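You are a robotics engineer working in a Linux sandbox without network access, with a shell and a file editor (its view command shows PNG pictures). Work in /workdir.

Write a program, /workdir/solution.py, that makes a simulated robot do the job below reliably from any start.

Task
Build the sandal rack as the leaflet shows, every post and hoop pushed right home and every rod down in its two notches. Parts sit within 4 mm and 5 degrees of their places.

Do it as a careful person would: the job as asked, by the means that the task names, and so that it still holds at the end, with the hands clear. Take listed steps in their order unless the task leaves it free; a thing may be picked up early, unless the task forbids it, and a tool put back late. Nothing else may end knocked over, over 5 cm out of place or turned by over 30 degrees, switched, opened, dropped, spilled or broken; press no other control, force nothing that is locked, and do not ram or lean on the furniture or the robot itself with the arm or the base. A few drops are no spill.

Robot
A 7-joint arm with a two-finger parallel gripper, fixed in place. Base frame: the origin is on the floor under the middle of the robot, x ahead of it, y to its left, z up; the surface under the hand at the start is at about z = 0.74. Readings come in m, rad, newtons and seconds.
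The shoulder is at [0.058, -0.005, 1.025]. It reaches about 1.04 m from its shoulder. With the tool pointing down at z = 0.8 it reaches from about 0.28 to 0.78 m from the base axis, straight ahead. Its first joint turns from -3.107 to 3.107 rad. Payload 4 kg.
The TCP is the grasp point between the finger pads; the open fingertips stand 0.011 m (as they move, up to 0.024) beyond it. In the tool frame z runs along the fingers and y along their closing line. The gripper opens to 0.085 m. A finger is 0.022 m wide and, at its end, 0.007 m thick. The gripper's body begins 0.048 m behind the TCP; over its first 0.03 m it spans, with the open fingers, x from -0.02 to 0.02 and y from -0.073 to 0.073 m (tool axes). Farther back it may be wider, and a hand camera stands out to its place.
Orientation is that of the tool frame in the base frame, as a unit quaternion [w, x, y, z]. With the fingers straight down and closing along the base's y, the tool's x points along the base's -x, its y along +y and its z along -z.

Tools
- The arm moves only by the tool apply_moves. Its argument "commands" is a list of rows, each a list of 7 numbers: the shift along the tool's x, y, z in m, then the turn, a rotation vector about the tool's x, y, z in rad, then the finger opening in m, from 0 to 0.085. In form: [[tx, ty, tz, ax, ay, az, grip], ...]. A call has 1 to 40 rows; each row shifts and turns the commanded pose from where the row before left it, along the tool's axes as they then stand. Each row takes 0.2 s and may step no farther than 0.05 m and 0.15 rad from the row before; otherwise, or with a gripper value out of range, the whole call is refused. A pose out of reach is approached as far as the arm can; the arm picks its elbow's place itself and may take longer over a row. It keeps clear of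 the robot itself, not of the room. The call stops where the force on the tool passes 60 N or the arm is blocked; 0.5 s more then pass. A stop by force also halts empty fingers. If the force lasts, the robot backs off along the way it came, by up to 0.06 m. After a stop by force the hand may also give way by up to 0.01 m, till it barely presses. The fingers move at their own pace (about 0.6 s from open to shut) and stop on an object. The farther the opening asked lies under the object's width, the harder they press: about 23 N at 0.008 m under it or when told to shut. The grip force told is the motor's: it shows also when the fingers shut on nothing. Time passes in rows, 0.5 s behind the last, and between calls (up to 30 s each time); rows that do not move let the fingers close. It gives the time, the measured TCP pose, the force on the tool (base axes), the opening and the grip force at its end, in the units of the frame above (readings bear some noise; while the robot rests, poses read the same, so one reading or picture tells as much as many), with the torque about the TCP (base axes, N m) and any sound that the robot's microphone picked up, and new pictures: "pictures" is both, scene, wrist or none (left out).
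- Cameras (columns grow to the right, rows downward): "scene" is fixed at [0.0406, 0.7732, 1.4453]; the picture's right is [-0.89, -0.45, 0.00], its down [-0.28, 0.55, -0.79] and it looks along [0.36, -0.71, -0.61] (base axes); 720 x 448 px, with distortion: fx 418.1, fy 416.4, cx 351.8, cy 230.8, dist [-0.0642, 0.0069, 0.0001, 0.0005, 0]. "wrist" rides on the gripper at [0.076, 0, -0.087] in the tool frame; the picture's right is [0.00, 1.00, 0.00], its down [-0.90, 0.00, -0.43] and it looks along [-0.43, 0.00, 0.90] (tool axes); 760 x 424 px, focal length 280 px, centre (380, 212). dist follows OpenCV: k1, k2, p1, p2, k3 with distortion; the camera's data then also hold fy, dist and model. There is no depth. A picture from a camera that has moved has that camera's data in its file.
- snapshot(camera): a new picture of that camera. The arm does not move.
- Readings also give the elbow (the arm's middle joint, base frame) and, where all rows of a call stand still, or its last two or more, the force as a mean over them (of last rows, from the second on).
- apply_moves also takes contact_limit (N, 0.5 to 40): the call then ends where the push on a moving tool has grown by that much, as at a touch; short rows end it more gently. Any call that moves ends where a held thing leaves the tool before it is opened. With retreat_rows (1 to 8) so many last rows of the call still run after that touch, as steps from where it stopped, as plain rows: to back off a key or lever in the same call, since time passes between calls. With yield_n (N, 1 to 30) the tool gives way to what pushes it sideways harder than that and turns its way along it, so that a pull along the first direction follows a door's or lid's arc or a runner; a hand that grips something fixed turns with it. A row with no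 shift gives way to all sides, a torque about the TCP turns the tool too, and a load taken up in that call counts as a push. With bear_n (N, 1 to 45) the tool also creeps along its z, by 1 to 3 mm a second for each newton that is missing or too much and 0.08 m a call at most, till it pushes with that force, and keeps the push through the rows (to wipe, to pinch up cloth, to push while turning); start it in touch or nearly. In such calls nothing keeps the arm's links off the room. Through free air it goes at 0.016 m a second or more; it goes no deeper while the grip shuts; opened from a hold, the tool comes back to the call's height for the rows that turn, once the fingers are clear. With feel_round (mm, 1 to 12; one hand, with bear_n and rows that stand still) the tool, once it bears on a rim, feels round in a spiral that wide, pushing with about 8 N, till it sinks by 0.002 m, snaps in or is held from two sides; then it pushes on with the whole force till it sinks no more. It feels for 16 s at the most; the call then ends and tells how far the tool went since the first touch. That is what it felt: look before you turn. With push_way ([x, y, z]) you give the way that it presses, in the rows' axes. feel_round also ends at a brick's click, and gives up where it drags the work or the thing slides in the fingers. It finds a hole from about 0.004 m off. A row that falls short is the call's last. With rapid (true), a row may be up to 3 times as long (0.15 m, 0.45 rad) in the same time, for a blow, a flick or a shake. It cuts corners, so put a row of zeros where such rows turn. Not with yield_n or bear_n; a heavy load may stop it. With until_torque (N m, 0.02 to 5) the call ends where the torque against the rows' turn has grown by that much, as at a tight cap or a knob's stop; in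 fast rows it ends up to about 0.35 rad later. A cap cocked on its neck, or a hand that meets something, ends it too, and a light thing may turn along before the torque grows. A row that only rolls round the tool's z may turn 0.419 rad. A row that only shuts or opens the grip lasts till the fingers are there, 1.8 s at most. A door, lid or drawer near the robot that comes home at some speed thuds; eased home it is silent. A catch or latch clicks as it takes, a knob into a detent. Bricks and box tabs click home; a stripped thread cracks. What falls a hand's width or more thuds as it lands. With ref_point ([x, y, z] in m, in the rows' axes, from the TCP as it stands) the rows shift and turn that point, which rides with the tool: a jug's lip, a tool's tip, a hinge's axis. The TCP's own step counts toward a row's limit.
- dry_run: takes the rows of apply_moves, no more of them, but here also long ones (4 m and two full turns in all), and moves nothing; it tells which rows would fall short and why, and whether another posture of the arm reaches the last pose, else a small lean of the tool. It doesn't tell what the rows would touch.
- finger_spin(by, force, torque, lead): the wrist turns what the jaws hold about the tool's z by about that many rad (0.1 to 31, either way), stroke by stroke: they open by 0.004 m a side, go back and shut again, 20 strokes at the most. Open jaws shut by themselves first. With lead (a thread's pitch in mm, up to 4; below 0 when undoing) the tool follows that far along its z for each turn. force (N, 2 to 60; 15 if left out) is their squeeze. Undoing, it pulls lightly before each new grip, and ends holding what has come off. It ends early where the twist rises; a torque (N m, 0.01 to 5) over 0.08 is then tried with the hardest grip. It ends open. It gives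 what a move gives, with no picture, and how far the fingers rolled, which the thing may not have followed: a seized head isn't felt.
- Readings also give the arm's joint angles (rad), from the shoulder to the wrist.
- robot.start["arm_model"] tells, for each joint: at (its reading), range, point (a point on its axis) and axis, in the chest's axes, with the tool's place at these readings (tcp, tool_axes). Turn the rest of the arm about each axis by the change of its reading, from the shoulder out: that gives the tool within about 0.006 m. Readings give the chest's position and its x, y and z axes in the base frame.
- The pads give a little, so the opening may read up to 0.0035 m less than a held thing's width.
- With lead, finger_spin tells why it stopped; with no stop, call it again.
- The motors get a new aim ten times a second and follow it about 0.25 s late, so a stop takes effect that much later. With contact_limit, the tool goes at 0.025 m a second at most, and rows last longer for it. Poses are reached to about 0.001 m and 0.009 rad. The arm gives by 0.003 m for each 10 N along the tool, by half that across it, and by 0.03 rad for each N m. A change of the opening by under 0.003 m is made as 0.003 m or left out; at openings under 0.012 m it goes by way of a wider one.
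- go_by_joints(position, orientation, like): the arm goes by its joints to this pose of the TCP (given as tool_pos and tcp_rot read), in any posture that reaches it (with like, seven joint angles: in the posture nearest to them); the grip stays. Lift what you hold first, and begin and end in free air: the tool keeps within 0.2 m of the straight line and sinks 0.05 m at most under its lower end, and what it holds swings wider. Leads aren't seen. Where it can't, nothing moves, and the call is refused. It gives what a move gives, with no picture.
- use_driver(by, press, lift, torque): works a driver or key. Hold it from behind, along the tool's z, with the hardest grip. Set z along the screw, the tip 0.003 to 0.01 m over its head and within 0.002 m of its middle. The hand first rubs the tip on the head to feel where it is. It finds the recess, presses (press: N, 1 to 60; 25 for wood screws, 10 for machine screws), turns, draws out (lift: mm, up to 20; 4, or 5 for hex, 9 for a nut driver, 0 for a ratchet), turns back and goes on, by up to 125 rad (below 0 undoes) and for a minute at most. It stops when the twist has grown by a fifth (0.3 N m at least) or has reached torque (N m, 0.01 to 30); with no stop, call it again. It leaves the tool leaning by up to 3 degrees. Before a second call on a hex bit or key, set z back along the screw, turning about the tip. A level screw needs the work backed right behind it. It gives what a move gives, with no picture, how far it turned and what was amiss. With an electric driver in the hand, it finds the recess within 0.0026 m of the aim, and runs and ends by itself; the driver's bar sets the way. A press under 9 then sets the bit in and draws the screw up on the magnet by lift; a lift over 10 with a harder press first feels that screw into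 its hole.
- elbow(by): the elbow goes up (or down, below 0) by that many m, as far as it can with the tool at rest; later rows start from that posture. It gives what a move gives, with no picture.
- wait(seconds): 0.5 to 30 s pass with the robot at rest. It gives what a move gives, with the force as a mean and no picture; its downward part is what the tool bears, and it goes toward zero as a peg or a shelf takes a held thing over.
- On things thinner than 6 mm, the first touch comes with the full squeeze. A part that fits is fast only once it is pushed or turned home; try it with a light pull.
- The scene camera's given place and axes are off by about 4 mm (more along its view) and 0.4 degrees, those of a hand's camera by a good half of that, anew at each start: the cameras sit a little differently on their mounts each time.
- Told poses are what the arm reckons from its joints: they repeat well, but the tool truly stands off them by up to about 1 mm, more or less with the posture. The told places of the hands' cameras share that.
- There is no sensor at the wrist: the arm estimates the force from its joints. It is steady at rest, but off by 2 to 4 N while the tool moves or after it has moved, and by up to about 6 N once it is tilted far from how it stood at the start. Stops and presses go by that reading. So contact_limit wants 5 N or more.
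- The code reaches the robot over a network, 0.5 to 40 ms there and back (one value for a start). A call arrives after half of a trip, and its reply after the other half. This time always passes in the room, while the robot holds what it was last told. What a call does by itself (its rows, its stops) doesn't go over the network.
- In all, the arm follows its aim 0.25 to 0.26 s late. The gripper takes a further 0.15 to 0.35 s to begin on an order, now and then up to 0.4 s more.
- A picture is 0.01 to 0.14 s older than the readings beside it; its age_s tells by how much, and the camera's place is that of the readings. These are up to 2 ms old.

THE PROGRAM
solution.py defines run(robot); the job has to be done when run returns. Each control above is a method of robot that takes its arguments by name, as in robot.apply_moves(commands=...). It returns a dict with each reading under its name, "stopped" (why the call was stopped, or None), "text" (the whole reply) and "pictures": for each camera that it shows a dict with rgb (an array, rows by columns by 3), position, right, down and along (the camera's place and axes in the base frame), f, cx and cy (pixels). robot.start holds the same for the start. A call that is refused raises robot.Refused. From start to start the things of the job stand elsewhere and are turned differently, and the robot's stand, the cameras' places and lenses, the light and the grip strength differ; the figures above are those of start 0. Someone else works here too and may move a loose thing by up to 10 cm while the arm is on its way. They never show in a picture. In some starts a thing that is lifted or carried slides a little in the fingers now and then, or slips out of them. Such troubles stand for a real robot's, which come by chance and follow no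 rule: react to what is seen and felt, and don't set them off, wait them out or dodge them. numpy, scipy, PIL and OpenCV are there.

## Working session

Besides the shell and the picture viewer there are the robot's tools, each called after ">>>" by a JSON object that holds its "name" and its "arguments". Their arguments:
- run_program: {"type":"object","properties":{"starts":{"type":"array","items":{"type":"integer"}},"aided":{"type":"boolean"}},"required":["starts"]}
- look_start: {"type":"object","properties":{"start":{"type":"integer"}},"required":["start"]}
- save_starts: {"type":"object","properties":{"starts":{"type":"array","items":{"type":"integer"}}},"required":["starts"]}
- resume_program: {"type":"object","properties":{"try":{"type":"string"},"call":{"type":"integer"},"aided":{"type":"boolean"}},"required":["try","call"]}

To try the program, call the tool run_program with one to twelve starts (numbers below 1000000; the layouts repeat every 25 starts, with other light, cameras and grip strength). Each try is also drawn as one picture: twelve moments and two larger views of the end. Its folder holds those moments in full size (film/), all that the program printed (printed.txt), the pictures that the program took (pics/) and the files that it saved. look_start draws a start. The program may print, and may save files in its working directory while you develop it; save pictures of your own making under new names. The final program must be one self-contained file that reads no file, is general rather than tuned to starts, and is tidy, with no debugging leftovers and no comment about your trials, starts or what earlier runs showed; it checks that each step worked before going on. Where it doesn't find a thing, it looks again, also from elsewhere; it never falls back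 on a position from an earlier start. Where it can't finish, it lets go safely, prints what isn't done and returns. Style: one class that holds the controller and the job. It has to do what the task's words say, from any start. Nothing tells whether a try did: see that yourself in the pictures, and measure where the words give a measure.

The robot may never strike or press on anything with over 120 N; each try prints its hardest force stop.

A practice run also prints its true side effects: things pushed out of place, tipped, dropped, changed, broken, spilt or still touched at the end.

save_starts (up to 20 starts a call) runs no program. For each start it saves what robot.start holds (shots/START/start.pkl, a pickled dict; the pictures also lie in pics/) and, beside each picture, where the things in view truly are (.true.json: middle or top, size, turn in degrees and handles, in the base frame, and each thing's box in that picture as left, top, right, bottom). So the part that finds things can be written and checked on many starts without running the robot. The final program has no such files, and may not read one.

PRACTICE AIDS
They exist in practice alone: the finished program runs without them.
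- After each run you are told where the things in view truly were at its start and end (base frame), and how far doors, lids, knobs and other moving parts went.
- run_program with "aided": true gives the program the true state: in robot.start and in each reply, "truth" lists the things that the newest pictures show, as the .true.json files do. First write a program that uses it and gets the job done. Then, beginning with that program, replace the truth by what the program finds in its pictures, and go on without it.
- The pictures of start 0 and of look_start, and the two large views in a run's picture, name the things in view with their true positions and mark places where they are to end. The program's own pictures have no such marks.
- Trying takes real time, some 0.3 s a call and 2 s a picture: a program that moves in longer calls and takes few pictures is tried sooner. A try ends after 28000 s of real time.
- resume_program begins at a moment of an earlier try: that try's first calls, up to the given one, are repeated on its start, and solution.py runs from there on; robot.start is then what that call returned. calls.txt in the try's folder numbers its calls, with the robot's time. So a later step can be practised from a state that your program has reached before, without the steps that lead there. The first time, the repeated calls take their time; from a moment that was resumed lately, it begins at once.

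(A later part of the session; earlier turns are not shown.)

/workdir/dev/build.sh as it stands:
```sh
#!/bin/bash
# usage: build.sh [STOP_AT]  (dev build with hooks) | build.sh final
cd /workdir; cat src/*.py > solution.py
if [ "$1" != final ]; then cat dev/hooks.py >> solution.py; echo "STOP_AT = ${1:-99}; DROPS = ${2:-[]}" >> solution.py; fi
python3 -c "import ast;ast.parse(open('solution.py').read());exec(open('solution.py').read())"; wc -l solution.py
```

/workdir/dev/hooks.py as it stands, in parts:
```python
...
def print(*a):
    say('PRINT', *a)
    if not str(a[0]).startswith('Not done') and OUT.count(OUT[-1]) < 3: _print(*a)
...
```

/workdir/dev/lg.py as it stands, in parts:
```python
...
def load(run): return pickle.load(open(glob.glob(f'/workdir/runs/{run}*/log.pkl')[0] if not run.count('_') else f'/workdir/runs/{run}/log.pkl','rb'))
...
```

View /workdir/runs/031_start5025/film.png

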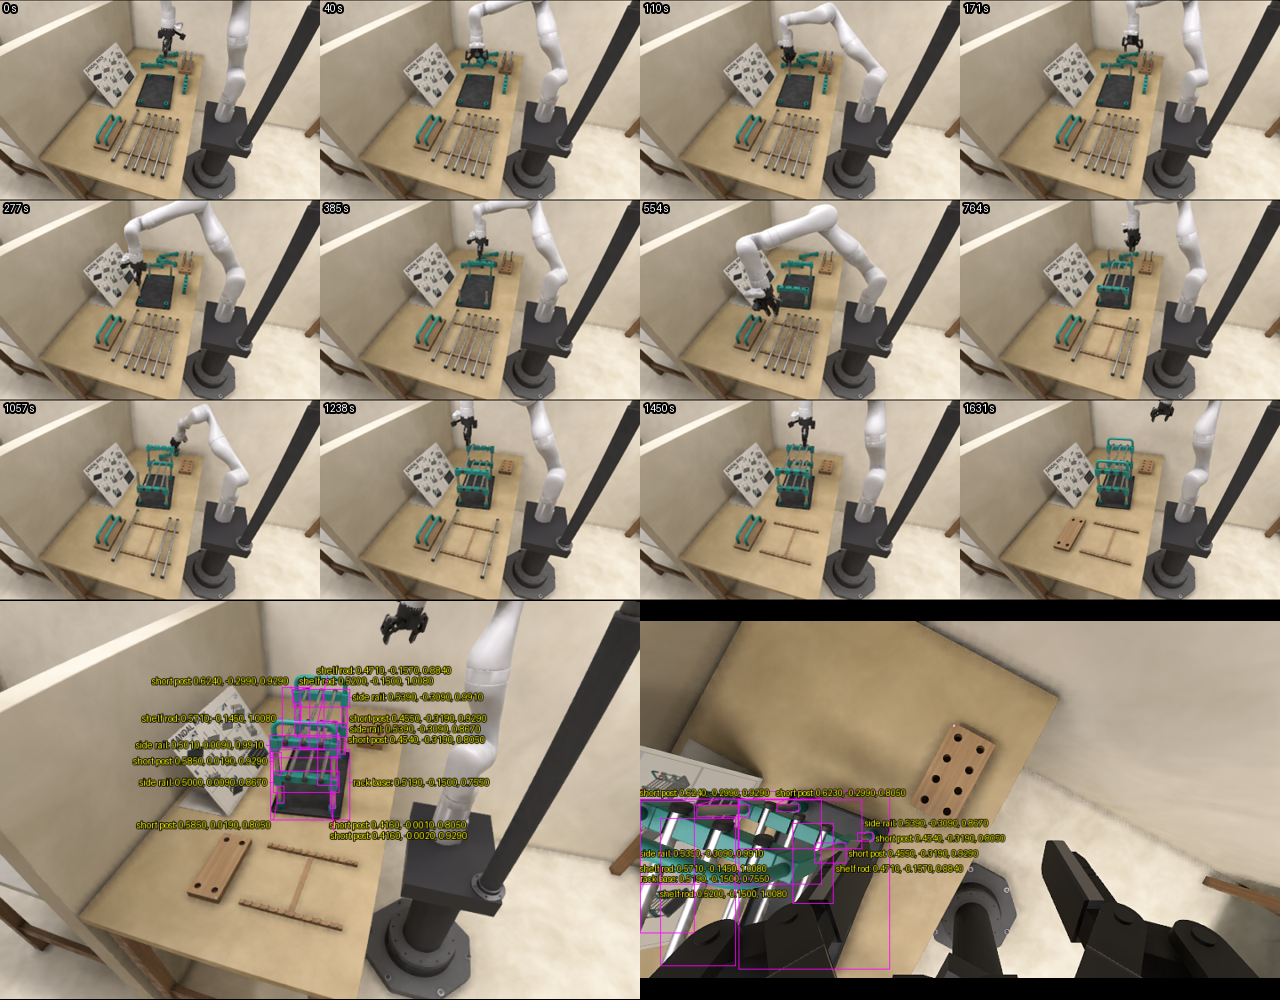

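```bash
cd /workdir; ls runs/031_start5025 runs/031_start5025/film; for s in 5025 24 5024; do echo == $s; grep -E "^SLOT|PRINT|  plan|noplan|laid|SOUND|STOP|SHORT" runs/031_start$s/trace.txt | grep -A12 "PRINT Setback" | cut -c1-200 | head -50; done
```

```text
runs/031_start5025:
calls.txt
film
film.png
log.pkl
pics
printed.txt
solution.py
trace.txt

runs/031_start5025/film:
00_0s.png
01_40s.png
02_110s.png
03_171s.png
04_277s.png
05_385s.png
06_554s.png
07_764s.png
08_1057s.png
09_1238s.png
10_1450s.png
11_1631s.png
== 5025
PRINT Setback: a post slipped out of the fingers.
SLOT 1 post call 47 view 35 t 182.8
    plan [ 454.3 -319.8  805.4] g 0   0.016 cost 0.0 tilt 0 [-0.   0.9 -0. ]
SLOT 2 post call 62 view 42 t 252.4
    plan [ 332.9 -545.4  805.9] g 0   0.016 cost 0.7 tilt 0 [-0.   1.1 -0.3]
SLOT 3 post call 79 view 49 t 297.5
    plan [ 332.5 -496.5  805.8] g 0   0.016 cost 0.0 tilt 2 [-0.   1.  -0.7]
SLOT 4 rail call 95 view 56 t 341.9
    plan [ 329.8 -254.3  762.8] g 0   0.026000000000000002 cost 0.2 tilt 0 [-0.   0.5  0.8]
SLOT 5 rail call 110 view 65 t 389.6
    plan [ 541.6 -538.4  762.6] g 0.2   0.026000000000000002 cost 0.8 tilt 12 [ 0.2  1.  -0.8]
SLOT 6 rod call 129 view 75 t 442.7
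    plan [496.6 290.3 757.2] g 0.5   0.012 cost 1.4 tilt 12 [ 0.1  1.1 -1.1]
--
PRINT Setback: a rod slipped out of the fingers.
SLOT 6 rod call 151 view 92 t 516.8
    plan [497.6 291.4 757.3] g 0.5   0.012 cost 1.3 tilt 12 [ 0.1  1.1 -1.1]
SLOT 7 rod call 170 view 99 t 597.3
    plan [453.5 290.  757.2] g 0.5   0.012 cost 1.3 tilt 12 [ 0.1  1.  -1.1]
SLOT 8 rod call 186 view 106 t 644.5
    plan [408.5 290.2 757.3] g 0.5   0.012 cost 1.3 tilt 12 [ 0.2  0.9 -1.1]
SLOT 9 post call 202 view 113 t 691.5
    plan [ 387.4 -495.3  806.5] g 0   0.016 cost 0.5 tilt 0 [-0.   1.1  0.2]
SLOT 10 post call 216 view 120 t 729.2
    plan [ 387.3 -545.6  806. ] g 0   0.016 cost 0.1 tilt 0 [-0.   1.2  0.5]
SLOT 11 post call 231 view 127 t 777.8
    plan [ 332.8 -595.8  805.4] g 0   0.016 cost 0.4 tilt 0 [-0.   1.3 -0.7]
--
PRINT Setback: a rail slipped out of the fingers.
SLOT 13 rail call 283 view 157 t 954.4
    plan [ 632.8 -449.3  763. ] g 0.2   0.026000000000000002 cost 1.0 tilt 12 [ 0.2  1.1 -1. ]
SLOT 14 rail call 298 view 166 t 1038.2
    plan [ 553.1 -671.4  763. ] g 3 RELAY  0.026000000000000002 cost 9.5 tilt 31 [0.  0.6 1.5]
  laid [ 519.4 -479.8  763.3] [0.0, -0.0, 1.0] [([0.52, -0.479, 0.762], 0)]
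SLOT 14 rail call 315 view 175 t 1117.3
    plan [ 519.4 -479.8  763.3] g 0   0.026000000000000002 cost 0.2 tilt 0 [-0.   1.2  1. ]
SLOT 15 rod call 334 view 185 t 1178.4
    plan [363.7 290.1 757.6] g 0.5   0.012 cost 1.2 tilt 12 [ 0.2  0.8 -1. ]
SLOT 16 rod call 353 view 192 t 1238.2
    plan [318.5 289.9 757.4] g 0   0.012 cost 0.4 tilt 0 [-0.   0.4 -0.7]
SLOT 17 rod call 373 view 199 t 1296.0
== 24
PRINT Setback: a rod slipped out of the fingers.
SLOT 7 rod call 164 view 87 t 487.6
    plan [362.6 389.5 757.6] g 0.5   0.012 cost 1.3 tilt 12 [-0.4  0.5 -0.2]
SLOT 8 rod call 183 view 94 t 568.9
    plan [408.3 390.6 758. ] g 0.5   0.012 cost 1.4 tilt 12 [-0.3  0.5 -0.3]
SLOT 9 post call 198 view 101 t 617.3
    plan [ 333.  -444.8  805.1] g 0   0.016 cost 0.5 tilt 1 [ 0.   0.9 -0.2]
SLOT 10 post call 212 view 108 t 655.5
    plan [ 387.7 -443.8  805.3] g 0   0.016 cost 0.0 tilt 1 [0.  1.  0.6]
SLOT 11 post call 227 view 115 t 705.9
    plan [ 387.2 -494.9  805.1] g 0   0.016 cost 0.0 tilt 0 [ 0.   1.1 -0.6]
SLOT 12 post call 243 view 122 t 756.8
    plan [ 332.3 -496.7  805. ] g 0   0.016 cost 0.0 tilt 2 [-0.   1.   0.1]
--
PRINT Setback: a hoop slipped out of the fingers.
SLOT 18 hoop call 390 view 195 t 1291.9
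    plan [684.6 400.9 816.3] g 0.6000000000000001   0.016 cost 1.4 tilt 15 [ 0.1  1.  -1.1]
SLOT 19 hoop call 410 view 204 t 1393.5
    plan [490.6 269.2 766.2] g 3.6 RELAY  0.016 cost 12.2 tilt 20 [-0.6  0.4 -2. ]
  laid [ 550.9 -357.9  810.6] [0.0, -0.0, 1.0] []
SLOT 19 hoop call 434 view 213 t 1501.7
    plan [ 550.9 -357.9  810.6] g 0   0.016 cost 0.3 tilt 10 [ 0.2  1.  -0. ]
PRINT The rack is built.
PRINT filled 20 calls 464 views 231 real 1547 cpu 275 po0.2/0.9 po0.1/0.2 po0.3/0.1 po0.0/-0.1 ra0.3/0.1 ra0.3/-0.1 ro0.9/0.4 ro0.4/-0.1 ro0.6/-0.4 po0.2/0.6 po0.4/0.2 po0.2/0.3 po0.3/0.7 ra0.1/-0.2 r
== 5024
PRINT Setback: a rail slipped out of the fingers.
SLOT 5 rail call 116 view 66 t 372.5
    plan [ 444.6 -280.9  762.8] g 0   0.026000000000000002 cost 0.0 tilt 1 [-0.   0.7 -0.6]
SLOT 6 rod call 134 view 76 t 454.8
    plan [283.7 426.  750.4] g 1   0.012 cost 1.2 tilt 0 [-0.   0.7 -0.4]
SLOT 7 rod call 149 view 83 t 500.7
    plan [363.9 389.6 757.2] g 0.5   0.012 cost 1.4 tilt 12 [-0.4  0.5 -0.2]
SLOT 8 rod call 168 view 90 t 552.2
    plan [409.  389.9 757.1] g 0.5   0.012 cost 1.4 tilt 12 [-0.3  0.5 -0.3]
    SOUND 174 ['heard: thud']
    STOP 174 stopped in row 8: the held thing left the tool; the commanded pose is now the measured one [ 0.7  0.4 -0.3  1.6  0.3  1.1  0.4] [0.3747, 0.3545, 0.9905] [0.8, 0.0, 1.9] 0.0
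PRINT Setback: a rod slipped out of the fingers.
SLOT 8 rod call 187 view 106 t 620.0
    plan [385.4 390.1 758.4] g 0   0.012 cost 0.4 tilt 0 [-0.   0.7 -0.5]
SLOT 9 post call 202 view 113 t 697.4
    plan [ 334.  -444.8  806.6] g 0   0.016 cost 0.7 tilt 0 [ 0.   0.9 -0.2]
SLOT 10 post call 218 view 120 t 737.1
    plan [ 388.  -444.7  806.8] g 0   0.016 cost 0.0 tilt 0 [0.  1.  0.6]
SLOT 11 post call 235 view 127 t 789.8
    plan [ 387.5 -495.2  806.7] g 0   0.016 cost 0.0 tilt 0 [-0.   1.1 -0.6]
SLOT 12 post call 251 view 134 t 840.7
    plan [ 333.9 -494.5  806.2] g 0   0.016 cost 0.0 tilt 1 [0.  1.  0.1]
SLOT 13 rail call 267 view 141 t 892.7
    plan [ 507.4 -529.1  762.6] g 0.2   0.026000000000000002 cost 0.5 tilt 12 [-0.   0.8  0.1]
--
PRINT Setback: a rail slipped out of the fingers.
SLOT 14 rail call 304 view 166 t 1023.4
    plan [ 650.5 -386.9  762.9] g 0.2   0.026000000000000002 cost 0.7 tilt 12 [ 0.2  1.  -1.1]
SLOT 15 rod call 322 view 176 t 1116.0
    plan [452.7 390.1 756.7] g 0.5   0.012 cost 1.4 tilt 12 [-0.3  0.6 -0.4]
SLOT 16 rod call 340 view 183 t 1170.1
    plan [496.8 389.9 756.7] g 0   0.012 cost 0.4 tilt 0 [-0.   0.9 -0.8]
SLOT 17 rod call 357 view 190 t 1225.4
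    plan [585.1 431.1 749.7] g 8.15 RELAY  0.012 cost 15.3 tilt 24 [ 0.4  1.  -1.2]
    STOP 362 stopped in row 7: the held thing left the tool; the commanded pose is now the measured one [ 0.6  1.2 -0.4  0.8 -0.   1.   1. ] [0.5752, 0.5549, 0.7982] [-0.3, -0.8, 0.8] 0.0
PRINT Setback: a rod slipped out of the fingers.
SLOT 17 rod call 379 view 205 t 1324.9
    plan [585.7 431.5 749.9] g 8.15 RELAY  0.012 cost 15.3 tilt 24 [ 0.4  1.  -1.2]
  laid [498.3 391.  757.3] [-0.0, -0.0, 1.0] []
SLOT 17 rod call 402 view 214 t 1454.4
    plan [498.3 391.  757.3] g 0   0.012 cost 0.4 tilt 0 [-0.   0.9 -0.8]
SLOT 18 hoop call 418 view 221 t 1510.2
    plan [635.2 400.2 816. ] g 0   0.016 cost 1.4 tilt 10 [-0.1  1.1 -0.9]
SLOT 19 hoop call 435 view 231 t 1580.4
    plan [685.4 400.3 816. ] g 0.6000000000000001   0.016 cost 1.4 tilt 15 [ 0.1  1.  -1.1]
PRINT The rack is built.
PRINT filled 20 calls 463 views 249 real 1692 cpu 390 po0.6/0.6 po0.3/-0.2 po0.2/-0.4 po0.3/-0.7 ra0.5/-0.1 ra0.2/-0.3 ro2.3/1.6 ro2.4/-0.1 ro0.8/-0.3 po0.3/0.3 po0.2/-0.3 po0.4/0.4 po0.4/0.0 ra0.5/-0
```

```bash
cd /workdir; rm -rf /tmp/src_v8a; cp -r src /tmp/src_v8a; dev/build.sh 6 '[[4],[5]]'
```

```text
1569 solution.py
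```

>>> {"name": "run_program", "arguments": {"starts": [100,103,106,109,111,113], "aided": true}}

```text
start 100: the program ran to its end; ended at 734 s after 201 calls; force stops 0; side effects: none; picture: runs/032_start100/film.png
truly, at the start (base frame, m): rack base middle [0.52, -0.15, 0.755], turned -83.0 degrees; short post middle [0.333, -0.445, 0.806], turned -90.0 degrees; short post middle [0.333, -0.495, 0.806], turned -90.0 degrees; short post middle [0.333, -0.545, 0.806], turned -90.0 degrees; short post middle [0.333, -0.595, 0.806], turned -90.0 degrees; side rail middle [0.33, -0.255, 0.762], turned 4.0 degrees; side rail middle [0.647, -0.448, 0.762], turned 104.0 degrees; shelf rod middle [0.318, 0.29, 0.758], turned -90.0 degrees; shelf rod middle [0.363, 0.29, 0.758], turned -90.0 degrees; shelf rod middle [0.408, 0.29, 0.758], turned -90.0 degrees; short post middle [0.387, -0.445, 0.806], turned -90.0 degrees; short post middle [0.387, -0.495, 0.806], turned -90.0 degrees; short post middle [0.387, -0.545, 0.806], turned -90.0 degrees; short post middle [0.387, -0.595, 0.806], turned -90.0 degrees; side rail middle [0.542, -0.538, 0.762], turned -101.0 degrees; side rail middle [0.553, -0.669, 0.762], turned 127.0 degrees
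truly, at the end (base frame, m): rack base middle [0.525, -0.163, 0.755], turned -86.0 degrees; short post middle [0.429, -0.009, 0.805], turned -19.0 degrees; short post middle [0.452, -0.328, 0.805], turned -42.0 degrees; short post middle [0.333, -0.545, 0.806], turned -90.0 degrees; short post middle [0.333, -0.595, 0.806], turned -90.0 degrees; side rail middle [0.536, -0.322, 0.867], turned 94.0 degrees; side rail middle [0.514, -0.003, 0.867], turned -86.0 degrees; shelf rod middle [0.318, 0.29, 0.758], turned -90.0 degrees; shelf rod middle [0.363, 0.29, 0.758], turned -90.0 degrees; shelf rod middle [0.408, 0.29, 0.758], turned -90.0 degrees; short post middle [0.599, 0.003, 0.805], turned -63.0 degrees; short post middle [0.621, -0.316, 0.805], turned -97.0 degrees; short post middle [0.387, -0.545, 0.806], turned -90.0 degrees; short post middle [0.387, -0.595, 0.806], turned -90.0 degrees; side rail middle [0.537, -0.541, 0.753], turned -108.0 degrees; side rail middle [0.553, -0.669, 0.762], turned 127.0 degrees
Setback: a rail slipped out of the fingers.
Setback: a rail slipped out of the fingers.
filled 6 calls 201 views 117 real 915 cpu 265 po0.3/-0.1 po0.3/0.2 po0.2/-0.1 po0.3/-0.2 ra0.2/0.4 ra0.3/-0.4

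start 103: the program ran to its end; ended at 470 s after 142 calls; force stops 0; side effects: none; picture: runs/032_start103/film.png
truly, at the start (base frame, m): rack base middle [0.537, -0.111, 0.755], turned -83.0 degrees; short post middle [0.383, -0.395, 0.806], turned -90.0 degrees; short post middle [0.383, -0.445, 0.806], turned -90.0 degrees; short post middle [0.383, -0.495, 0.806], turned -90.0 degrees; short post middle [0.383, -0.545, 0.806], turned -90.0 degrees; side rail middle [0.617, -0.362, 0.762], turned -84.0 degrees; side rail middle [0.635, -0.43, 0.762], turned -86.0 degrees; shelf rod middle [0.327, 0.322, 0.749], turned -87.0 degrees; shelf rod middle [0.39, 0.306, 0.758], turned -90.0 degrees; shelf rod middle [0.459, 0.34, 0.758], turned -90.0 degrees; short post middle [0.437, -0.395, 0.806], turned -90.0 degrees; short post middle [0.437, -0.445, 0.806], turned -90.0 degrees; short post middle [0.437, -0.495, 0.806], turned -90.0 degrees; short post middle [0.437, -0.545, 0.806], turned -90.0 degrees; side rail middle [0.677, -0.536, 0.762], turned 75.0 degrees; side rail middle [0.512, -0.607, 0.762], turned 161.0 degrees
truly, at the end (base frame, m): rack base middle [0.537, -0.11, 0.755], turned -83.0 degrees; short post middle [0.602, 0.059, 0.805], turned -38.0 degrees; short post middle [0.383, -0.445, 0.806], turned -90.0 degrees; side rail middle [0.556, -0.269, 0.867], turned -83.0 degrees; shelf rod middle [0.327, 0.322, 0.749], turned -87.0 degrees; shelf rod middle [0.39, 0.306, 0.758], turned -90.0 degrees; shelf rod middle [0.459, 0.34, 0.758], turned -90.0 degrees; short post middle [0.433, 0.039, 0.805], turned 7.0 degrees; short post middle [0.472, -0.279, 0.805], turned -61.0 degrees; side rail middle [0.671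, -0.58, 0.762], turned 87.0 degrees; side rail middle [0.518, 0.049, 0.867], turned 97.0 degrees; shelf rod middle [0.504, 0.34, 0.758], turned -90.0 degrees; shelf rod middle [0.546, 0.34, 0.758], turned -90.0 degrees; shelf rod middle [0.593, 0.301, 0.758], turned -90.0 degrees; end hoop middle [0.685, 0.35, 0.786], turned 0.0 degrees; end hoop middle [0.735, 0.35, 0.786], turned 0.0 degrees
Setback: a rail slipped out of the fingers.
filled 6 calls 142 views 80 real 636 cpu 138 po0.2/0.1 po0.1/0.0 po0.3/0.1 po0.2/-0.2 ra0.3/-0.2 ra0.3/0.5

start 106: the program ran to its end; ended at 468 s after 135 calls; force stops 0; side effects: none; picture: runs/032_start106/film.png
truly, at the start (base frame, m): rack base middle [0.505, -0.081, 0.755], turned -101.0 degrees; short post middle [0.333, -0.395, 0.806], turned -90.0 degrees; short post middle [0.333, -0.445, 0.806], turned -90.0 degrees; short post middle [0.333, -0.495, 0.806], turned -90.0 degrees; short post middle [0.333, -0.545, 0.806], turned -90.0 degrees; side rail middle [0.755, -0.566, 0.762], turned -114.0 degrees; side rail middle [0.558, -0.427, 0.762], turned 84.0 degrees; shelf rod middle [0.268, 0.261, 0.749], turned -89.0 degrees; shelf rod middle [0.363, 0.34, 0.758], turned -90.0 degrees; shelf rod middle [0.408, 0.34, 0.758], turned -90.0 degrees; short post middle [0.387, -0.395, 0.806], turned -90.0 degrees; short post middle [0.387, -0.445, 0.806], turned -90.0 degrees; short post middle [0.387, -0.495, 0.806], turned -90.0 degrees; short post middle [0.387, -0.545, 0.806], turned -90.0 degrees; side rail middle [0.537, -0.507, 0.762], turned -84.0 degrees; side rail middle [0.399, -0.615, 0.762], turned 78.0 degrees
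truly, at the end (base frame, m): rack base middle [0.504, -0.081, 0.755], turned -101.0 degrees; short post middle [0.333, -0.395, 0.806], turned -90.0 degrees; short post middle [0.333, -0.445, 0.806], turned -90.0 degrees; short post middle [0.389, -0.221, 0.805], turned -34.0 degrees; short post middle [0.619, 0.059, 0.805], turned -56.0 degrees; side rail middle [0.755, -0.566, 0.762], turned -114.0 degrees; side rail middle [0.472, -0.238, 0.867], turned 79.0 degrees; shelf rod middle [0.268, 0.261, 0.749], turned -89.0 degrees; shelf rod middle [0.363, 0.34, 0.758], turned -90.0 degrees; shelf rod middle [0.408, 0.34, 0.758], turned -90.0 degrees; short post middle [0.387, -0.395, 0.806], turned -90.0 degrees; short post middle [0.387, -0.445, 0.806], turned -90.0 degrees; short post middle [0.555, -0.254, 0.805], turned -79.0 degrees; short post middle [0.452, 0.093, 0.805], turned -12.0 degrees; side rail middle [0.388, -0.331, 0.762], turned -82.0 degrees; side rail middle [0.536, 0.076, 0.867], turned 79.0 degrees
Setback: a rail slipped out of the fingers.
filled 6 calls 135 views 76 real 640 cpu 142 po0.2/0.6 po0.1/-0.1 po0.4/0.7 po0.2/0.5 ra0.3/0.3 ra0.3/0.4

start 109: the program ran to its end; ended at 521 s after 148 calls; force stops 0; side effects: none; picture: runs/032_start109/film.png
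truly, at the start (base frame, m): rack base middle [0.484, -0.128, 0.755], turned -90.0 degrees; short post middle [0.283, -0.445, 0.806], turned -90.0 degrees; short post middle [0.283, -0.495, 0.806], turned -90.0 degrees; short post middle [0.283, -0.545, 0.806], turned -90.0 degrees; short post middle [0.283, -0.595, 0.806], turned -90.0 degrees; side rail middle [0.581, -0.379, 0.762], turned -81.0 degrees; side rail middle [0.585, -0.445, 0.762], turned -89.0 degrees; shelf rod middle [0.268, 0.29, 0.758], turned -90.0 degrees; shelf rod middle [0.225, 0.257, 0.749], turned -91.0 degrees; shelf rod middle [0.358, 0.29, 0.758], turned -90.0 degrees; short post middle [0.337, -0.445, 0.806], turned -90.0 degrees; short post middle [0.337, -0.495, 0.806], turned -90.0 degrees; short post middle [0.337, -0.545, 0.806], turned -90.0 degrees; short post middle [0.337, -0.595, 0.806], turned -90.0 degrees; side rail middle [0.565, -0.551, 0.762], turned -75.0 degrees; side rail middle [0.465, -0.673, 0.762], turned 115.0 degrees
truly, at the end (base frame, m): rack base middle [0.484, -0.128, 0.755], turned -90.0 degrees; short post middle [0.398, -0.288, 0.805], turned -68.0 degrees; short post middle [0.57, 0.032, 0.805], turned -45.0 degrees; short post middle [0.283, -0.545, 0.806], turned -90.0 degrees; short post middle [0.283, -0.595, 0.806], turned -90.0 degrees; side rail middle [0.483, -0.288, 0.867], turned -90.0 degrees; side rail middle [0.485, 0.032, 0.867], turned -90.0 degrees; shelf rod middle [0.268, 0.29, 0.758], turned -90.0 degrees; shelf rod middle [0.225, 0.257, 0.749], turned -91.0 degrees; shelf rod middle [0.358, 0.29, 0.758], turned -90.0 degrees; short post middle [0.568, -0.288, 0.805], turned -68.0 degrees; short post middle [0.4, 0.032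, 0.805], turned -10.0 degrees; short post middle [0.337, -0.545, 0.806], turned -90.0 degrees; short post middle [0.337, -0.595, 0.806], turned -90.0 degrees; side rail middle [0.565, -0.551, 0.762], turned -75.0 degrees; side rail middle [0.465, -0.673, 0.762], turned 115.0 degrees
Setback: a rail slipped out of the fingers.
filled 6 calls 148 views 84 real 675 cpu 180 po0.3/0.2 po0.3/0.8 po0.3/0.9 po0.7/0.2 ra0.7/-0.2 ra0.5/0.0

start 111: the program ran to its end; ended at 636 s after 175 calls; force stops 0; side effects: none; picture: runs/032_start111/film.png
truly, at the start (base frame, m): rack base middle [0.398, -0.167, 0.755], turned 87.0 degrees; short post middle [0.283, -0.495, 0.806], turned -90.0 degrees; short post middle [0.283, -0.545, 0.806], turned -90.0 degrees; short post middle [0.283, -0.595, 0.806], turned -90.0 degrees; short post middle [0.283, -0.645, 0.806], turned -90.0 degrees; side rail middle [0.537, -0.411, 0.762], turned -79.0 degrees; side rail middle [0.478, -0.491, 0.762], turned 90.0 degrees; shelf rod middle [0.223, 0.235, 0.749], turned -84.0 degrees; shelf rod middle [0.314, 0.24, 0.758], turned -90.0 degrees; shelf rod middle [0.359, 0.24, 0.758], turned -90.0 degrees; short post middle [0.337, -0.495, 0.806], turned -90.0 degrees; short post middle [0.337, -0.545, 0.806], turned -90.0 degrees; short post middle [0.337, -0.595, 0.806], turned -90.0 degrees; short post middle [0.337, -0.645, 0.806], turned -90.0 degrees; side rail middle [0.487, -0.588, 0.762], turned -86.0 degrees; side rail middle [0.505, -0.744, 0.762], turned 95.0 degrees
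truly, at the end (base frame, m): rack base middle [0.398, -0.167, 0.755], turned 87.0 degrees; short post middle [0.304, -0.322, 0.805], turned -70.0 degrees; short post middle [0.322, -0.003, 0.805], turned -26.0 degrees; short post middle [0.283, -0.595, 0.806], turned -90.0 degrees; short post middle [0.283, -0.645, 0.806], turned -90.0 degrees; side rail middle [0.389, -0.326, 0.867], turned -93.0 degrees; side rail middle [0.407, -0.007, 0.867], turned -93.0 degrees; shelf rod middle [0.223, 0.235, 0.749], turned -84.0 degrees; shelf rod middle [0.314, 0.24, 0.758], turned -90.0 degrees; shelf rod middle [0.359, 0.24, 0.758], turned -90.0 degrees; short post middle [0.474, -0.331, 0.805], turned -93.0 degrees; short post middle [0.491, -0.012, 0.805], turned -48.0 degrees; short post middle [0.337, -0.595, 0.806], turned -90.0 degrees; short post middle [0.337, -0.645, 0.806], turned -90.0 degrees; side rail middle [0.487, -0.588, 0.762], turned -86.0 degrees; side rail middle [0.505, -0.744, 0.762], turned 95.0 degrees
Setback: the fingers did not get round a rail.
Setback: a rail slipped out of the fingers.
filled 6 calls 175 views 101 real 821 cpu 222 po0.3/1.1 po0.2/0.4 po0.2/1.1 po0.3/0.7 ra0.4/0.4 ra0.5/0.4

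start 113: the program ran to its end; ended at 521 s after 151 calls; force stops 0; side effects: none; picture: runs/032_start113/film.png
truly, at the start (base frame, m): rack base middle [0.502, -0.068, 0.755], turned -87.0 degrees; short post middle [0.333, -0.395, 0.806], turned -90.0 degrees; short post middle [0.333, -0.445, 0.806], turned -90.0 degrees; short post middle [0.333, -0.495, 0.806], turned -90.0 degrees; short post middle [0.333, -0.545, 0.806], turned -90.0 degrees; side rail middle [0.62, -0.322, 0.762], turned -87.0 degrees; side rail middle [0.643, -0.422, 0.762], turned -103.0 degrees; shelf rod middle [0.278, 0.319, 0.749], turned -86.0 degrees; shelf rod middle [0.364, 0.34, 0.758], turned -90.0 degrees; shelf rod middle [0.409, 0.34, 0.758], turned -90.0 degrees; short post middle [0.387, -0.395, 0.806], turned -90.0 degrees; short post middle [0.387, -0.445, 0.806], turned -90.0 degrees; short post middle [0.387, -0.495, 0.806], turned -90.0 degrees; short post middle [0.387, -0.545, 0.806], turned -90.0 degrees; side rail middle [0.722, -0.616, 0.762], turned 108.0 degrees; side rail middle [0.53, -0.513, 0.762], turned -76.0 degrees
truly, at the end (base frame, m): rack base middle [0.5, -0.068, 0.755], turned -87.0 degrees; short post middle [0.333, -0.395, 0.806], turned -90.0 degrees; short post middle [0.333, -0.445, 0.806], turned -90.0 degrees; short post middle [0.423, -0.232, 0.805], turned -42.0 degrees; short post middle [0.577, 0.096, 0.805], turned -53.0 degrees; side rail middle [0.508, -0.227, 0.867], turned -87.0 degrees; side rail middle [0.492, 0.092, 0.867], turned -87.0 degrees; shelf rod middle [0.278, 0.319, 0.749], turned -86.0 degrees; shelf rod middle [0.364, 0.34, 0.758], turned -90.0 degrees; shelf rod middle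 [0.409, 0.34, 0.758], turned -90.0 degrees; short post middle [0.387, -0.395, 0.806], turned -90.0 degrees; short post middle [0.387, -0.445, 0.806], turned -90.0 degrees; short post middle [0.593, -0.223, 0.805], turned -65.0 degrees; short post middle [0.407, 0.088, 0.805], turned 3.0 degrees; side rail middle [0.722, -0.616, 0.762], turned 108.0 degrees; side rail middle [0.53, -0.513, 0.762], turned -76.0 degrees
Setback: a rail slipped out of the fingers.
filled 6 calls 151 views 85 real 699 cpu 190 po0.5/0.2 po0.6/0.5 po0.5/0.6 po0.2/0.0 ra0.8/-0.4 ra0.4/-0.1
```

```bash
cd /workdir; for s in 100 109 111 113; do echo == $s; grep -E "^SLOT|PRINT|  plan|noplan|laid|SOUND|STOP|SHORT|find rail|DROP" runs/032_start$s/trace.txt | sed -n '/SLOT 4/,$p' | cut -c1-170 | grep -v "PRINT filled"; done
```

```text
== 100
SLOT 4 rail call 79 view 41 t 257.0
    plan [ 330.7 -254.3  762.9] g 0   0.026000000000000002 cost 0.2 tilt 0 [-0.   0.5  0.8]
    SOUND 85 ['heard: thud']
  DROP 4 7 29 [ 392.9 -302.5  951.4]
PRINT Setback: a rail slipped out of the fingers.
  find rail 1 [[379, -316, 754, 0.8, 873.0]] views 44
SLOT 4 rail call 99 view 56 t 319.6
    plan [ 378.7 -315.7  754. ] g 3.6 RELAY  0.026000000000000002 cost 27.3 tilt 36 [-1.4  0.6 -0.4]
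  laid [ 568.  -384.8  838.4] [1.0, -0.0, -0.0] [([0.567, -0.386, 0.838], 90)]
SLOT 4 rail call 122 view 66 t 426.6
    plan [ 568.  -384.8  838.4] g 0.8   0.026000000000000002 cost 9.0 tilt 42 [1.3 0.6 1.1]
SLOT 5 rail call 139 view 76 t 479.6
    plan [ 542.4 -537.2  762.5] g 0.2   0.026000000000000002 cost 0.8 tilt 12 [ 0.2  1.  -0.8]
    STOP 144 stopped in row 8: the held thing left the tool; the commanded pose is now the measured one [-0.9  1.1  0.1  0.9 -0.3  1.1  0.8] [0.5366, -0.536, 0.8173] [-0.
PRINT Setback: a rail slipped out of the fingers.
  find rail 1 [[543, -537, 763, 0.93, 2113.0]] views 79
SLOT 5 rail call 158 view 92 t 544.4
    plan [ 542.8 -537.1  762.5] g 0.2   0.026000000000000002 cost 0.8 tilt 12 [ 0.2  1.  -0.8]
    STOP 164 stopped in row 4: the held thing left the tool; the commanded pose is now the measured one [-1.   1.  -0.3  0.7  0.1  1.3  0.6] [0.5372, -0.5373, 0.9277] [0.
  DROP 5 5 24 [ 537.2 -537.3  927.7]
PRINT Setback: a rail slipped out of the fingers.
  find rail 1 [[537, -539, 754, 0.81, 1040.0]] views 95
SLOT 5 rail call 181 view 107 t 646.9
    plan [ 647.1 -447.4  762.9] g 0.4   0.026000000000000002 cost 2.6 tilt 24 [0.5 0.9 1.8]
== 109
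SLOT 4 rail call 90 view 49 t 320.6
    plan [ 580.8 -378.9  761.9] g 0   0.026000000000000002 cost 0.5 tilt 0 [-0.   1.1 -0.8]
SLOT 5 rail call 110 view 59 t 371.9
    plan [ 584.7 -444.6  762.1] g 0.2   0.026000000000000002 cost 0.6 tilt 12 [ 0.2  0.9 -0.9]
    SOUND 116 ['heard: thud']
  DROP 5 17 22 [ 497.7 -103.7  972.5]
PRINT Setback: a rail slipped out of the fingers.
  find rail 1 [[501, -115, 772, 0.9, 1737.0]] views 62
SLOT 5 rail call 130 view 74 t 441.0
    plan [ 501.  -114.6  772.3] g 0   0.026000000000000002 cost 0.0 tilt 3 [ 0.   0.6 -0.3]
== 111
SLOT 4 rail call 80 view 41 t 263.5
    plan [ 537.1 -410.7  763.1] g 0   0.026000000000000002 cost 0.1 tilt 0 [ 0.   1.1 -0.9]
SLOT 5 rail call 96 view 51 t 311.5
    plan [ 478.4 -491.4  763. ] g 0   0.026000000000000002 cost 0.1 tilt 0 [ 0.   1.1 -0.9]
PRINT Setback: the fingers did not get round a rail.
  find rail 1 [[564, -440, 763, 0.92, 2112.0]] views 53
SLOT 5 rail call 114 view 66 t 375.7
    plan [ 564.2 -440.4  762.9] g 0   0.026000000000000002 cost 0.7 tilt 1 [ 0.   1.2 -0.7]
  DROP 5 8 22 [ 438.4 -331.2  971.2]
PRINT Setback: a rail slipped out of the fingers.
  find rail 1 [[449, -405, 755, 0.86, 1319.0]] views 69
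SLOT 5 rail call 137 view 81 t 477.8
    plan [ 449.1 -404.8  754.6] g 3.6 RELAY  0.026000000000000002 cost 28.5 tilt 36 [1.1 0.7 0.8]
  laid [ 480.4 -653.6  839.1] [1.0, 0.0, -0.0] [([0.48, -0.653, 0.838], 90)]
SLOT 5 rail call 157 view 91 t 575.6
    plan [ 480.4 -653.6  839.1] g 0.8   0.026000000000000002 cost 9.8 tilt 42 [-1.   0.4  1.4]
== 113
SLOT 4 rail call 91 view 50 t 317.2
    plan [ 619.2 -322.9  762.5] g 0   0.026000000000000002 cost 0.1 tilt 0 [-0.   1.1 -0.6]
SLOT 5 rail call 109 view 60 t 367.4
    plan [ 642.5 -423.1  761.8] g 0.2   0.026000000000000002 cost 0.5 tilt 12 [ 0.1  0.9 -0.5]
    SOUND 115 ['heard: thud']
  DROP 5 6 24 [ 554.8 -360.4  972.1]
PRINT Setback: a rail slipped out of the fingers.
  find rail 1 [[563, -388, 762, 0.87, 1778.0]] views 63
SLOT 5 rail call 129 view 75 t 435.1
    plan [ 563.4 -387.7  762. ] g 0   0.026000000000000002 cost 0.0 tilt 0 [-0.   1.1 -0.1]
```

```bash
cd /workdir; sed -n '/SLOT 4/,$p' runs/032_start100/trace.txt | grep -E "^SLOT|fit [0-9]+ base|TRUE rack|peck|rim|probe.*stop|STOP|SHORT|grip v" | cut -c1-190
```

```text
SLOT 4 rail call 79 view 41 t 257.0
    fit 57 base [49, 50, 51] [0.1, 0.1, 0.0, 0.0, 0.0, 1.1] 0.81 988
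SLOT 4 rail call 99 view 56 t 319.6
    grip v 58 [-1.3, 0.0, 3.1, -0.0, -59.6, 0.0] feet [[-4.1, 0.0, -1.1], [1.6, 0.0, 7.3]]
    probe 113 5 left [ 0.1  0.4 12.9] z 877.1 F [-0.7, -2.6, 5.9] stop gap 0.0259
SLOT 4 rail call 122 view 66 t 426.6
    fit 86 base [69, 70] [6.6, -12.4, 0.0, 0.0, 0.0, -53.7] 0.66 239
    fit 87 base [69, 70, 71] [-0.0, -0.2, 0.0, 0.0, 0.0, 0.0] 0.73 377
  peck [-0. -0. -0.] [-1.3  0.9] True
    fit 88 base [74, 75] [0.0, 0.5, 0.0, 0.0, 0.0, -1.0] 0.74 326
    TRUE rack base [0.525, -0.163, 0.755] -86.0 0 [0.74, 0.771]
SLOT 5 rail call 139 view 76 t 479.6
    STOP 144 stopped in row 8: the held thing left the tool; the commanded pose is now the measured one [-0.9  1.1  0.1  0.9 -0.3  1.1  0.8] [0.5366, -0.536, 0.8173] [-0.1, -1.7, -0.8] 0.0
    fit 95 base [84, 85, 86] [-0.6, -0.2, 0.0, 0.0, 0.0, 1.7] 0.81 1842
SLOT 5 rail call 158 view 92 t 544.4
    STOP 164 stopped in row 4: the held thing left the tool; the commanded pose is now the measured one [-1.   1.  -0.3  0.7  0.1  1.3  0.6] [0.5372, -0.5373, 0.9277] [0.3, -1.3, 0.7] 0.0
    fit 115 base [100, 101, 102] [0.1, 0.1, 0.0, 0.0, 0.0, -0.2] 0.82 1626
SLOT 5 rail call 181 view 107 t 646.9
    fit 135 base [110, 111] [-0.1, 0.7, 0.0, 0.0, 0.0, 2.4] 0.82 294
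    fit 136 base [110, 111, 112] [-0.2, 0.1, 0.0, 0.0, 0.0, 0.5] 0.77 353
    probe 198 12 left [1.  0.3 8. ] z 888.4 F [1.0, -1.3, 0.1] stop gap 0.0259
  peck [-0. -0. -0.] [-0.   0.1] True
    fit 137 base [115, 116] [0.1, -0.4, 0.0, 0.0, 0.0, -2.6] 0.79 220
    TRUE rack base [0.525, -0.163, 0.755] -86.0 0 [0.74, 0.771]
```

```bash
cd /workdir; sed -n '/SLOT 4 rail call 99/,/SLOT 5/p' runs/032_start100/trace.txt | cut -c1-170; cd dev; python3 - <<'EOF'
import pickle,numpy as np
L=pickle.load(open('../runs/032_start100/log.pkl','rb'))
for i in range(50,72):
    v=L['views'][i]; t=[t for t in v['truth'] or [] if t['name']=='rack base']
    print(i,v['call'],v['tool'][:3,3].round(3),t and (t[0]['centre'],t[0]['yaw']))
EOF
```

```text
SLOT 4 rail call 99 view 56 t 319.6
    plan [ 378.7 -315.7  754. ] g 3.6 RELAY  0.026000000000000002 cost 27.3 tilt 36 [-1.4  0.6 -0.4]
    probe 102 10 left [-0.1  0.1 -0. ] z 844.9 F [-0.9, -2.4, 2.6]  gap 0.0725
    fit 77 rail [56] [-0.6, -1.1, -0.2, -10.4, 1.1, 0.8] 0.96 226
    fit 78 rail [55, 56, 56] [-0.3, -0.1, -0.3, -3.0, 0.7, 2.2] 0.8 1165
    probe 103 8 left [ 0.4 -0.2  0.2] z 774.7 F [-2.2, -2.2, 2.0]  gap 0.0725
    fit 79 rail [57] [-0.4, -1.8, -0.1, -5.3, 1.0, -0.8] 0.97 286
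    probe 105 30 left [-0.9 -0.8 -2. ] z 815.1 F [-1.4, -2.6, 1.6]  gap 0.0259
    grip v 58 [-1.3, 0.0, 3.1, -0.0, -59.6, 0.0] feet [[-4.1, 0.0, -1.1], [1.6, 0.0, 7.3]]
    fit 80 rail [58] [0.0, -0.2, -0.1, 14.1, -0.0, -0.0] 0.88 204
    probe 108 10 left [ 0.4  0.5 -0.2] z 948.5 F [0.3, -2.2, 5.0]  gap 0.0259
    probe 109 6 left [ 0.9  0.7 -0.3] z 908.4 F [1.0, -2.0, 4.3]  gap 0.0259
    settle 3 [[0.2, -0.1, 0.5], [-0.1, -0.3, 0.5]]
    probe 113 5 left [ 0.1  0.4 12.9] z 877.1 F [-0.7, -2.6, 5.9] stop gap 0.0259
    probe 115 8 left [ 0.  -0.1  0.5] z 893.5 F [0.0, -2.3, 5.5]  gap 0.0718
    probe 116 20 left [-0.2 -0.2  0. ] z 953.5 F [0.5, -2.5, 5.5]  gap 0.0718
    probe 119 10 left [ 0.2  0.1 -0. ] z 1034.5 F [0.0, -2.0, 0.3]  gap 0.0718
  look_at [ 566.2 -386.8  836.5] 1.03
    fit 81 rail [63, 64, 65] [1.8, 2.0, 1.9, -4.3, -1.1, 4.6] 0.82 441
  laid [ 568.  -384.8  838.4] [1.0, -0.0, -0.0] [([0.567, -0.386, 0.838], 90)]
SLOT 4 rail call 122 view 66 t 426.6
    plan [ 568.  -384.8  838.4] g 0.8   0.026000000000000002 cost 9.0 tilt 42 [1.3 0.6 1.1]
    probe 124 10 left [-0.3  0.8  0.3] z 926.3 F [-0.3, -2.0, 0.6]  gap 0.0462
    fit 82 rail [66] [0.1, -0.5, -0.0, 0.0, 1.3, 0.1] 0.82 269
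    fit 83 rail [65, 66, 66] [0.0, -0.4, -0.0, 0.2, 2.5, 6.1] 0.83 1000
    probe 125 8 left [ 0.7 -0.4  0.2] z 856.2 F [-2.4, -0.5, 0.4]  gap 0.0466
    fit 84 rail [67] [0.2, 0.3, 0.0, -0.5, -0.2, -0.2] 0.74 163
    probe 127 30 left [0.2 0.3 0.3] z 896.2 F [-0.7, -1.6, -1.4]  gap 0.0259
    fit 85 rail [68] [0.0, -0.2, -0.0, -7.6, 0.0, -0.0] 0.7 119
    probe 129 10 left [ 0.5  0.1 -0.1] z 950.7 F [0.2, -1.2, 0.7]  gap 0.0259
    fit 86 base [69, 70] [6.6, -12.4, 0.0, 0.0, 0.0, -53.7] 0.66 239
    probe 132 6 left [ 0.7 -0.3  0.5] z 918.4 F [0.7, -0.7, 0.7]  gap 0.0259
    fit 87 base [69, 70, 71] [-0.0, -0.2, 0.0, 0.0, 0.0, 0.0] 0.73 377
    probe 133 6 left [ 0.1 -0.5 -0.4] z 908.4 F [-0.3, -1.0, -0.8]  gap 0.0259
    settle 1 [[0.3, -0.4, -0.9], [0.3, -0.1, 0.2]]
    probe 134 5 left [-0.2  0.2 -0.2] z 897.2 F [0.2, -2.0, 0.5]  gap 0.0259
    probe 136 12 left [ 1.  -0.4  7.7] z 885.4 F [-1.3, -1.5, 12.2]  gap 0.0259
  peck [-0. -0. -0.] [-1.3  0.9] True
    probe 138 20 left [ 0.3  0.8 -6.7] z 938.7 F [-0.6, -1.4, 1.0]  gap 0.0462
    fit 88 base [74, 75] [0.0, 0.5, 0.0, 0.0, 0.0, -1.0] 0.74 326
    fit 89 rail [74, 75] [0.3, 0.0, -0.0, 4.7, -0.9, -1.4] 0.89 569
    fit 90 rail [74, 75] [0.1, -0.1, -9.7, 4.2, 1.3, -0.2] 0.9 575
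    fit 91 rail [74, 75] [-0.8, 0.9, 1.0, -2.4, 0.5, -2.1] 0.33 -251
  inspect [0.2 0.4]
    TRUE rack base [0.525, -0.163, 0.755] -86.0 0 [0.74, 0.771]
    TRUE side rail [0.537, -0.322, 0.867] 94.0 0 [0.845, 0.889]
SLOT 5 rail call 139 view 76 t 479.6
50 94 [0.414 0.244 1.05 ] ([0.519, -0.15, 0.755], -83.0)
51 95 [0.24  0.356 1.052] ([0.519, -0.15, 0.755], -83.0)
52 96 [ 0.393 -0.302  0.981] ([0.519, -0.15, 0.755], -83.0)
53 97 [ 0.394 -0.302  0.95 ] ([0.519, -0.15, 0.755], -83.0)
54 98 [ 0.392 -0.303  0.95 ] ([0.519, -0.15, 0.755], -83.0)
55 99 [ 0.392 -0.303  0.98 ] ([0.519, -0.15, 0.755], -83.0)
56 102 [ 0.392 -0.278  0.845] ([0.519, -0.15, 0.755], -83.0)
57 103 [ 0.392 -0.278  0.775] ([0.519, -0.15, 0.755], -83.0)
58 105 [ 0.392 -0.279  0.815] ([0.525, -0.163, 0.755], -86.0)
59 108 [ 0.558 -0.359  0.948] ([0.525, -0.163, 0.755], -86.0)
60 116 [ 0.557 -0.334  0.954] ([0.525, -0.163, 0.755], -86.0)
61 117 [ 0.537 -0.364  1.034] ([0.525, -0.163, 0.755], -86.0)
62 119 [ 0.537 -0.364  1.034] ([0.525, -0.163, 0.755], -86.0)
63 120 [ 0.537 -0.364  1.005] ([0.525, -0.163, 0.755], -86.0)
64 121 [ 0.537 -0.364  1.004] ([0.525, -0.163, 0.755], -86.0)
65 122 [ 0.537 -0.364  1.034] ([0.525, -0.163, 0.755], -86.0)
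66 124 [ 0.549 -0.384  0.926] ([0.525, -0.163, 0.755], -86.0)
67 125 [ 0.55  -0.386  0.856] ([0.525, -0.163, 0.755], -86.0)
68 127 [ 0.55  -0.386  0.896] ([0.525, -0.163, 0.755], -86.0)
69 129 [ 0.531 -0.38   0.951] ([0.525, -0.163, 0.755], -86.0)
70 130 [ 0.512 -0.241  0.95 ] ([0.525, -0.163, 0.755], -86.0)
71 132 [ 0.52  -0.323  0.918] ([0.525, -0.163, 0.755], -86.0)
```

```bash
cd /workdir/dev; python3 - <<'EOF'
import pickle,numpy as np,cv2
L=pickle.load(open('../runs/032_start100/log.pkl','rb'))
ims=[cv2.imdecode(L['views'][i]['jpg'],1)[:,:,::-1] for i in (54,56,57,58)]
cv2.imwrite('../pics/a.png',np.vstack([np.hstack(ims[:2]),np.hstack(ims[2:])]))
for i in (56,57,58): print([(t['centre'],t['yaw'],t['tilt']) for t in L['views'][i]['truth'] if t['name']=='side rail'])
EOF
```

```text
[([0.378, -0.317, 0.753], -5.0, 90), ([0.647, -0.448, 0.762], 104.0, 0), ([0.542, -0.538, 0.762], -101.0, 0), ([0.553, -0.669, 0.762], 127.0, 0)]
[([0.378, -0.317, 0.753], -5.0, 90), ([0.647, -0.448, 0.762], 104.0, 0), ([0.542, -0.538, 0.762], -101.0, 0), ([0.553, -0.669, 0.762], 127.0, 0)]
[([0.379, -0.319, 0.791], -95.0, 90), ([0.647, -0.448, 0.762], 104.0, 0), ([0.542, -0.538, 0.762], -101.0, 0), ([0.553, -0.669, 0.762], 127.0, 0)]
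```

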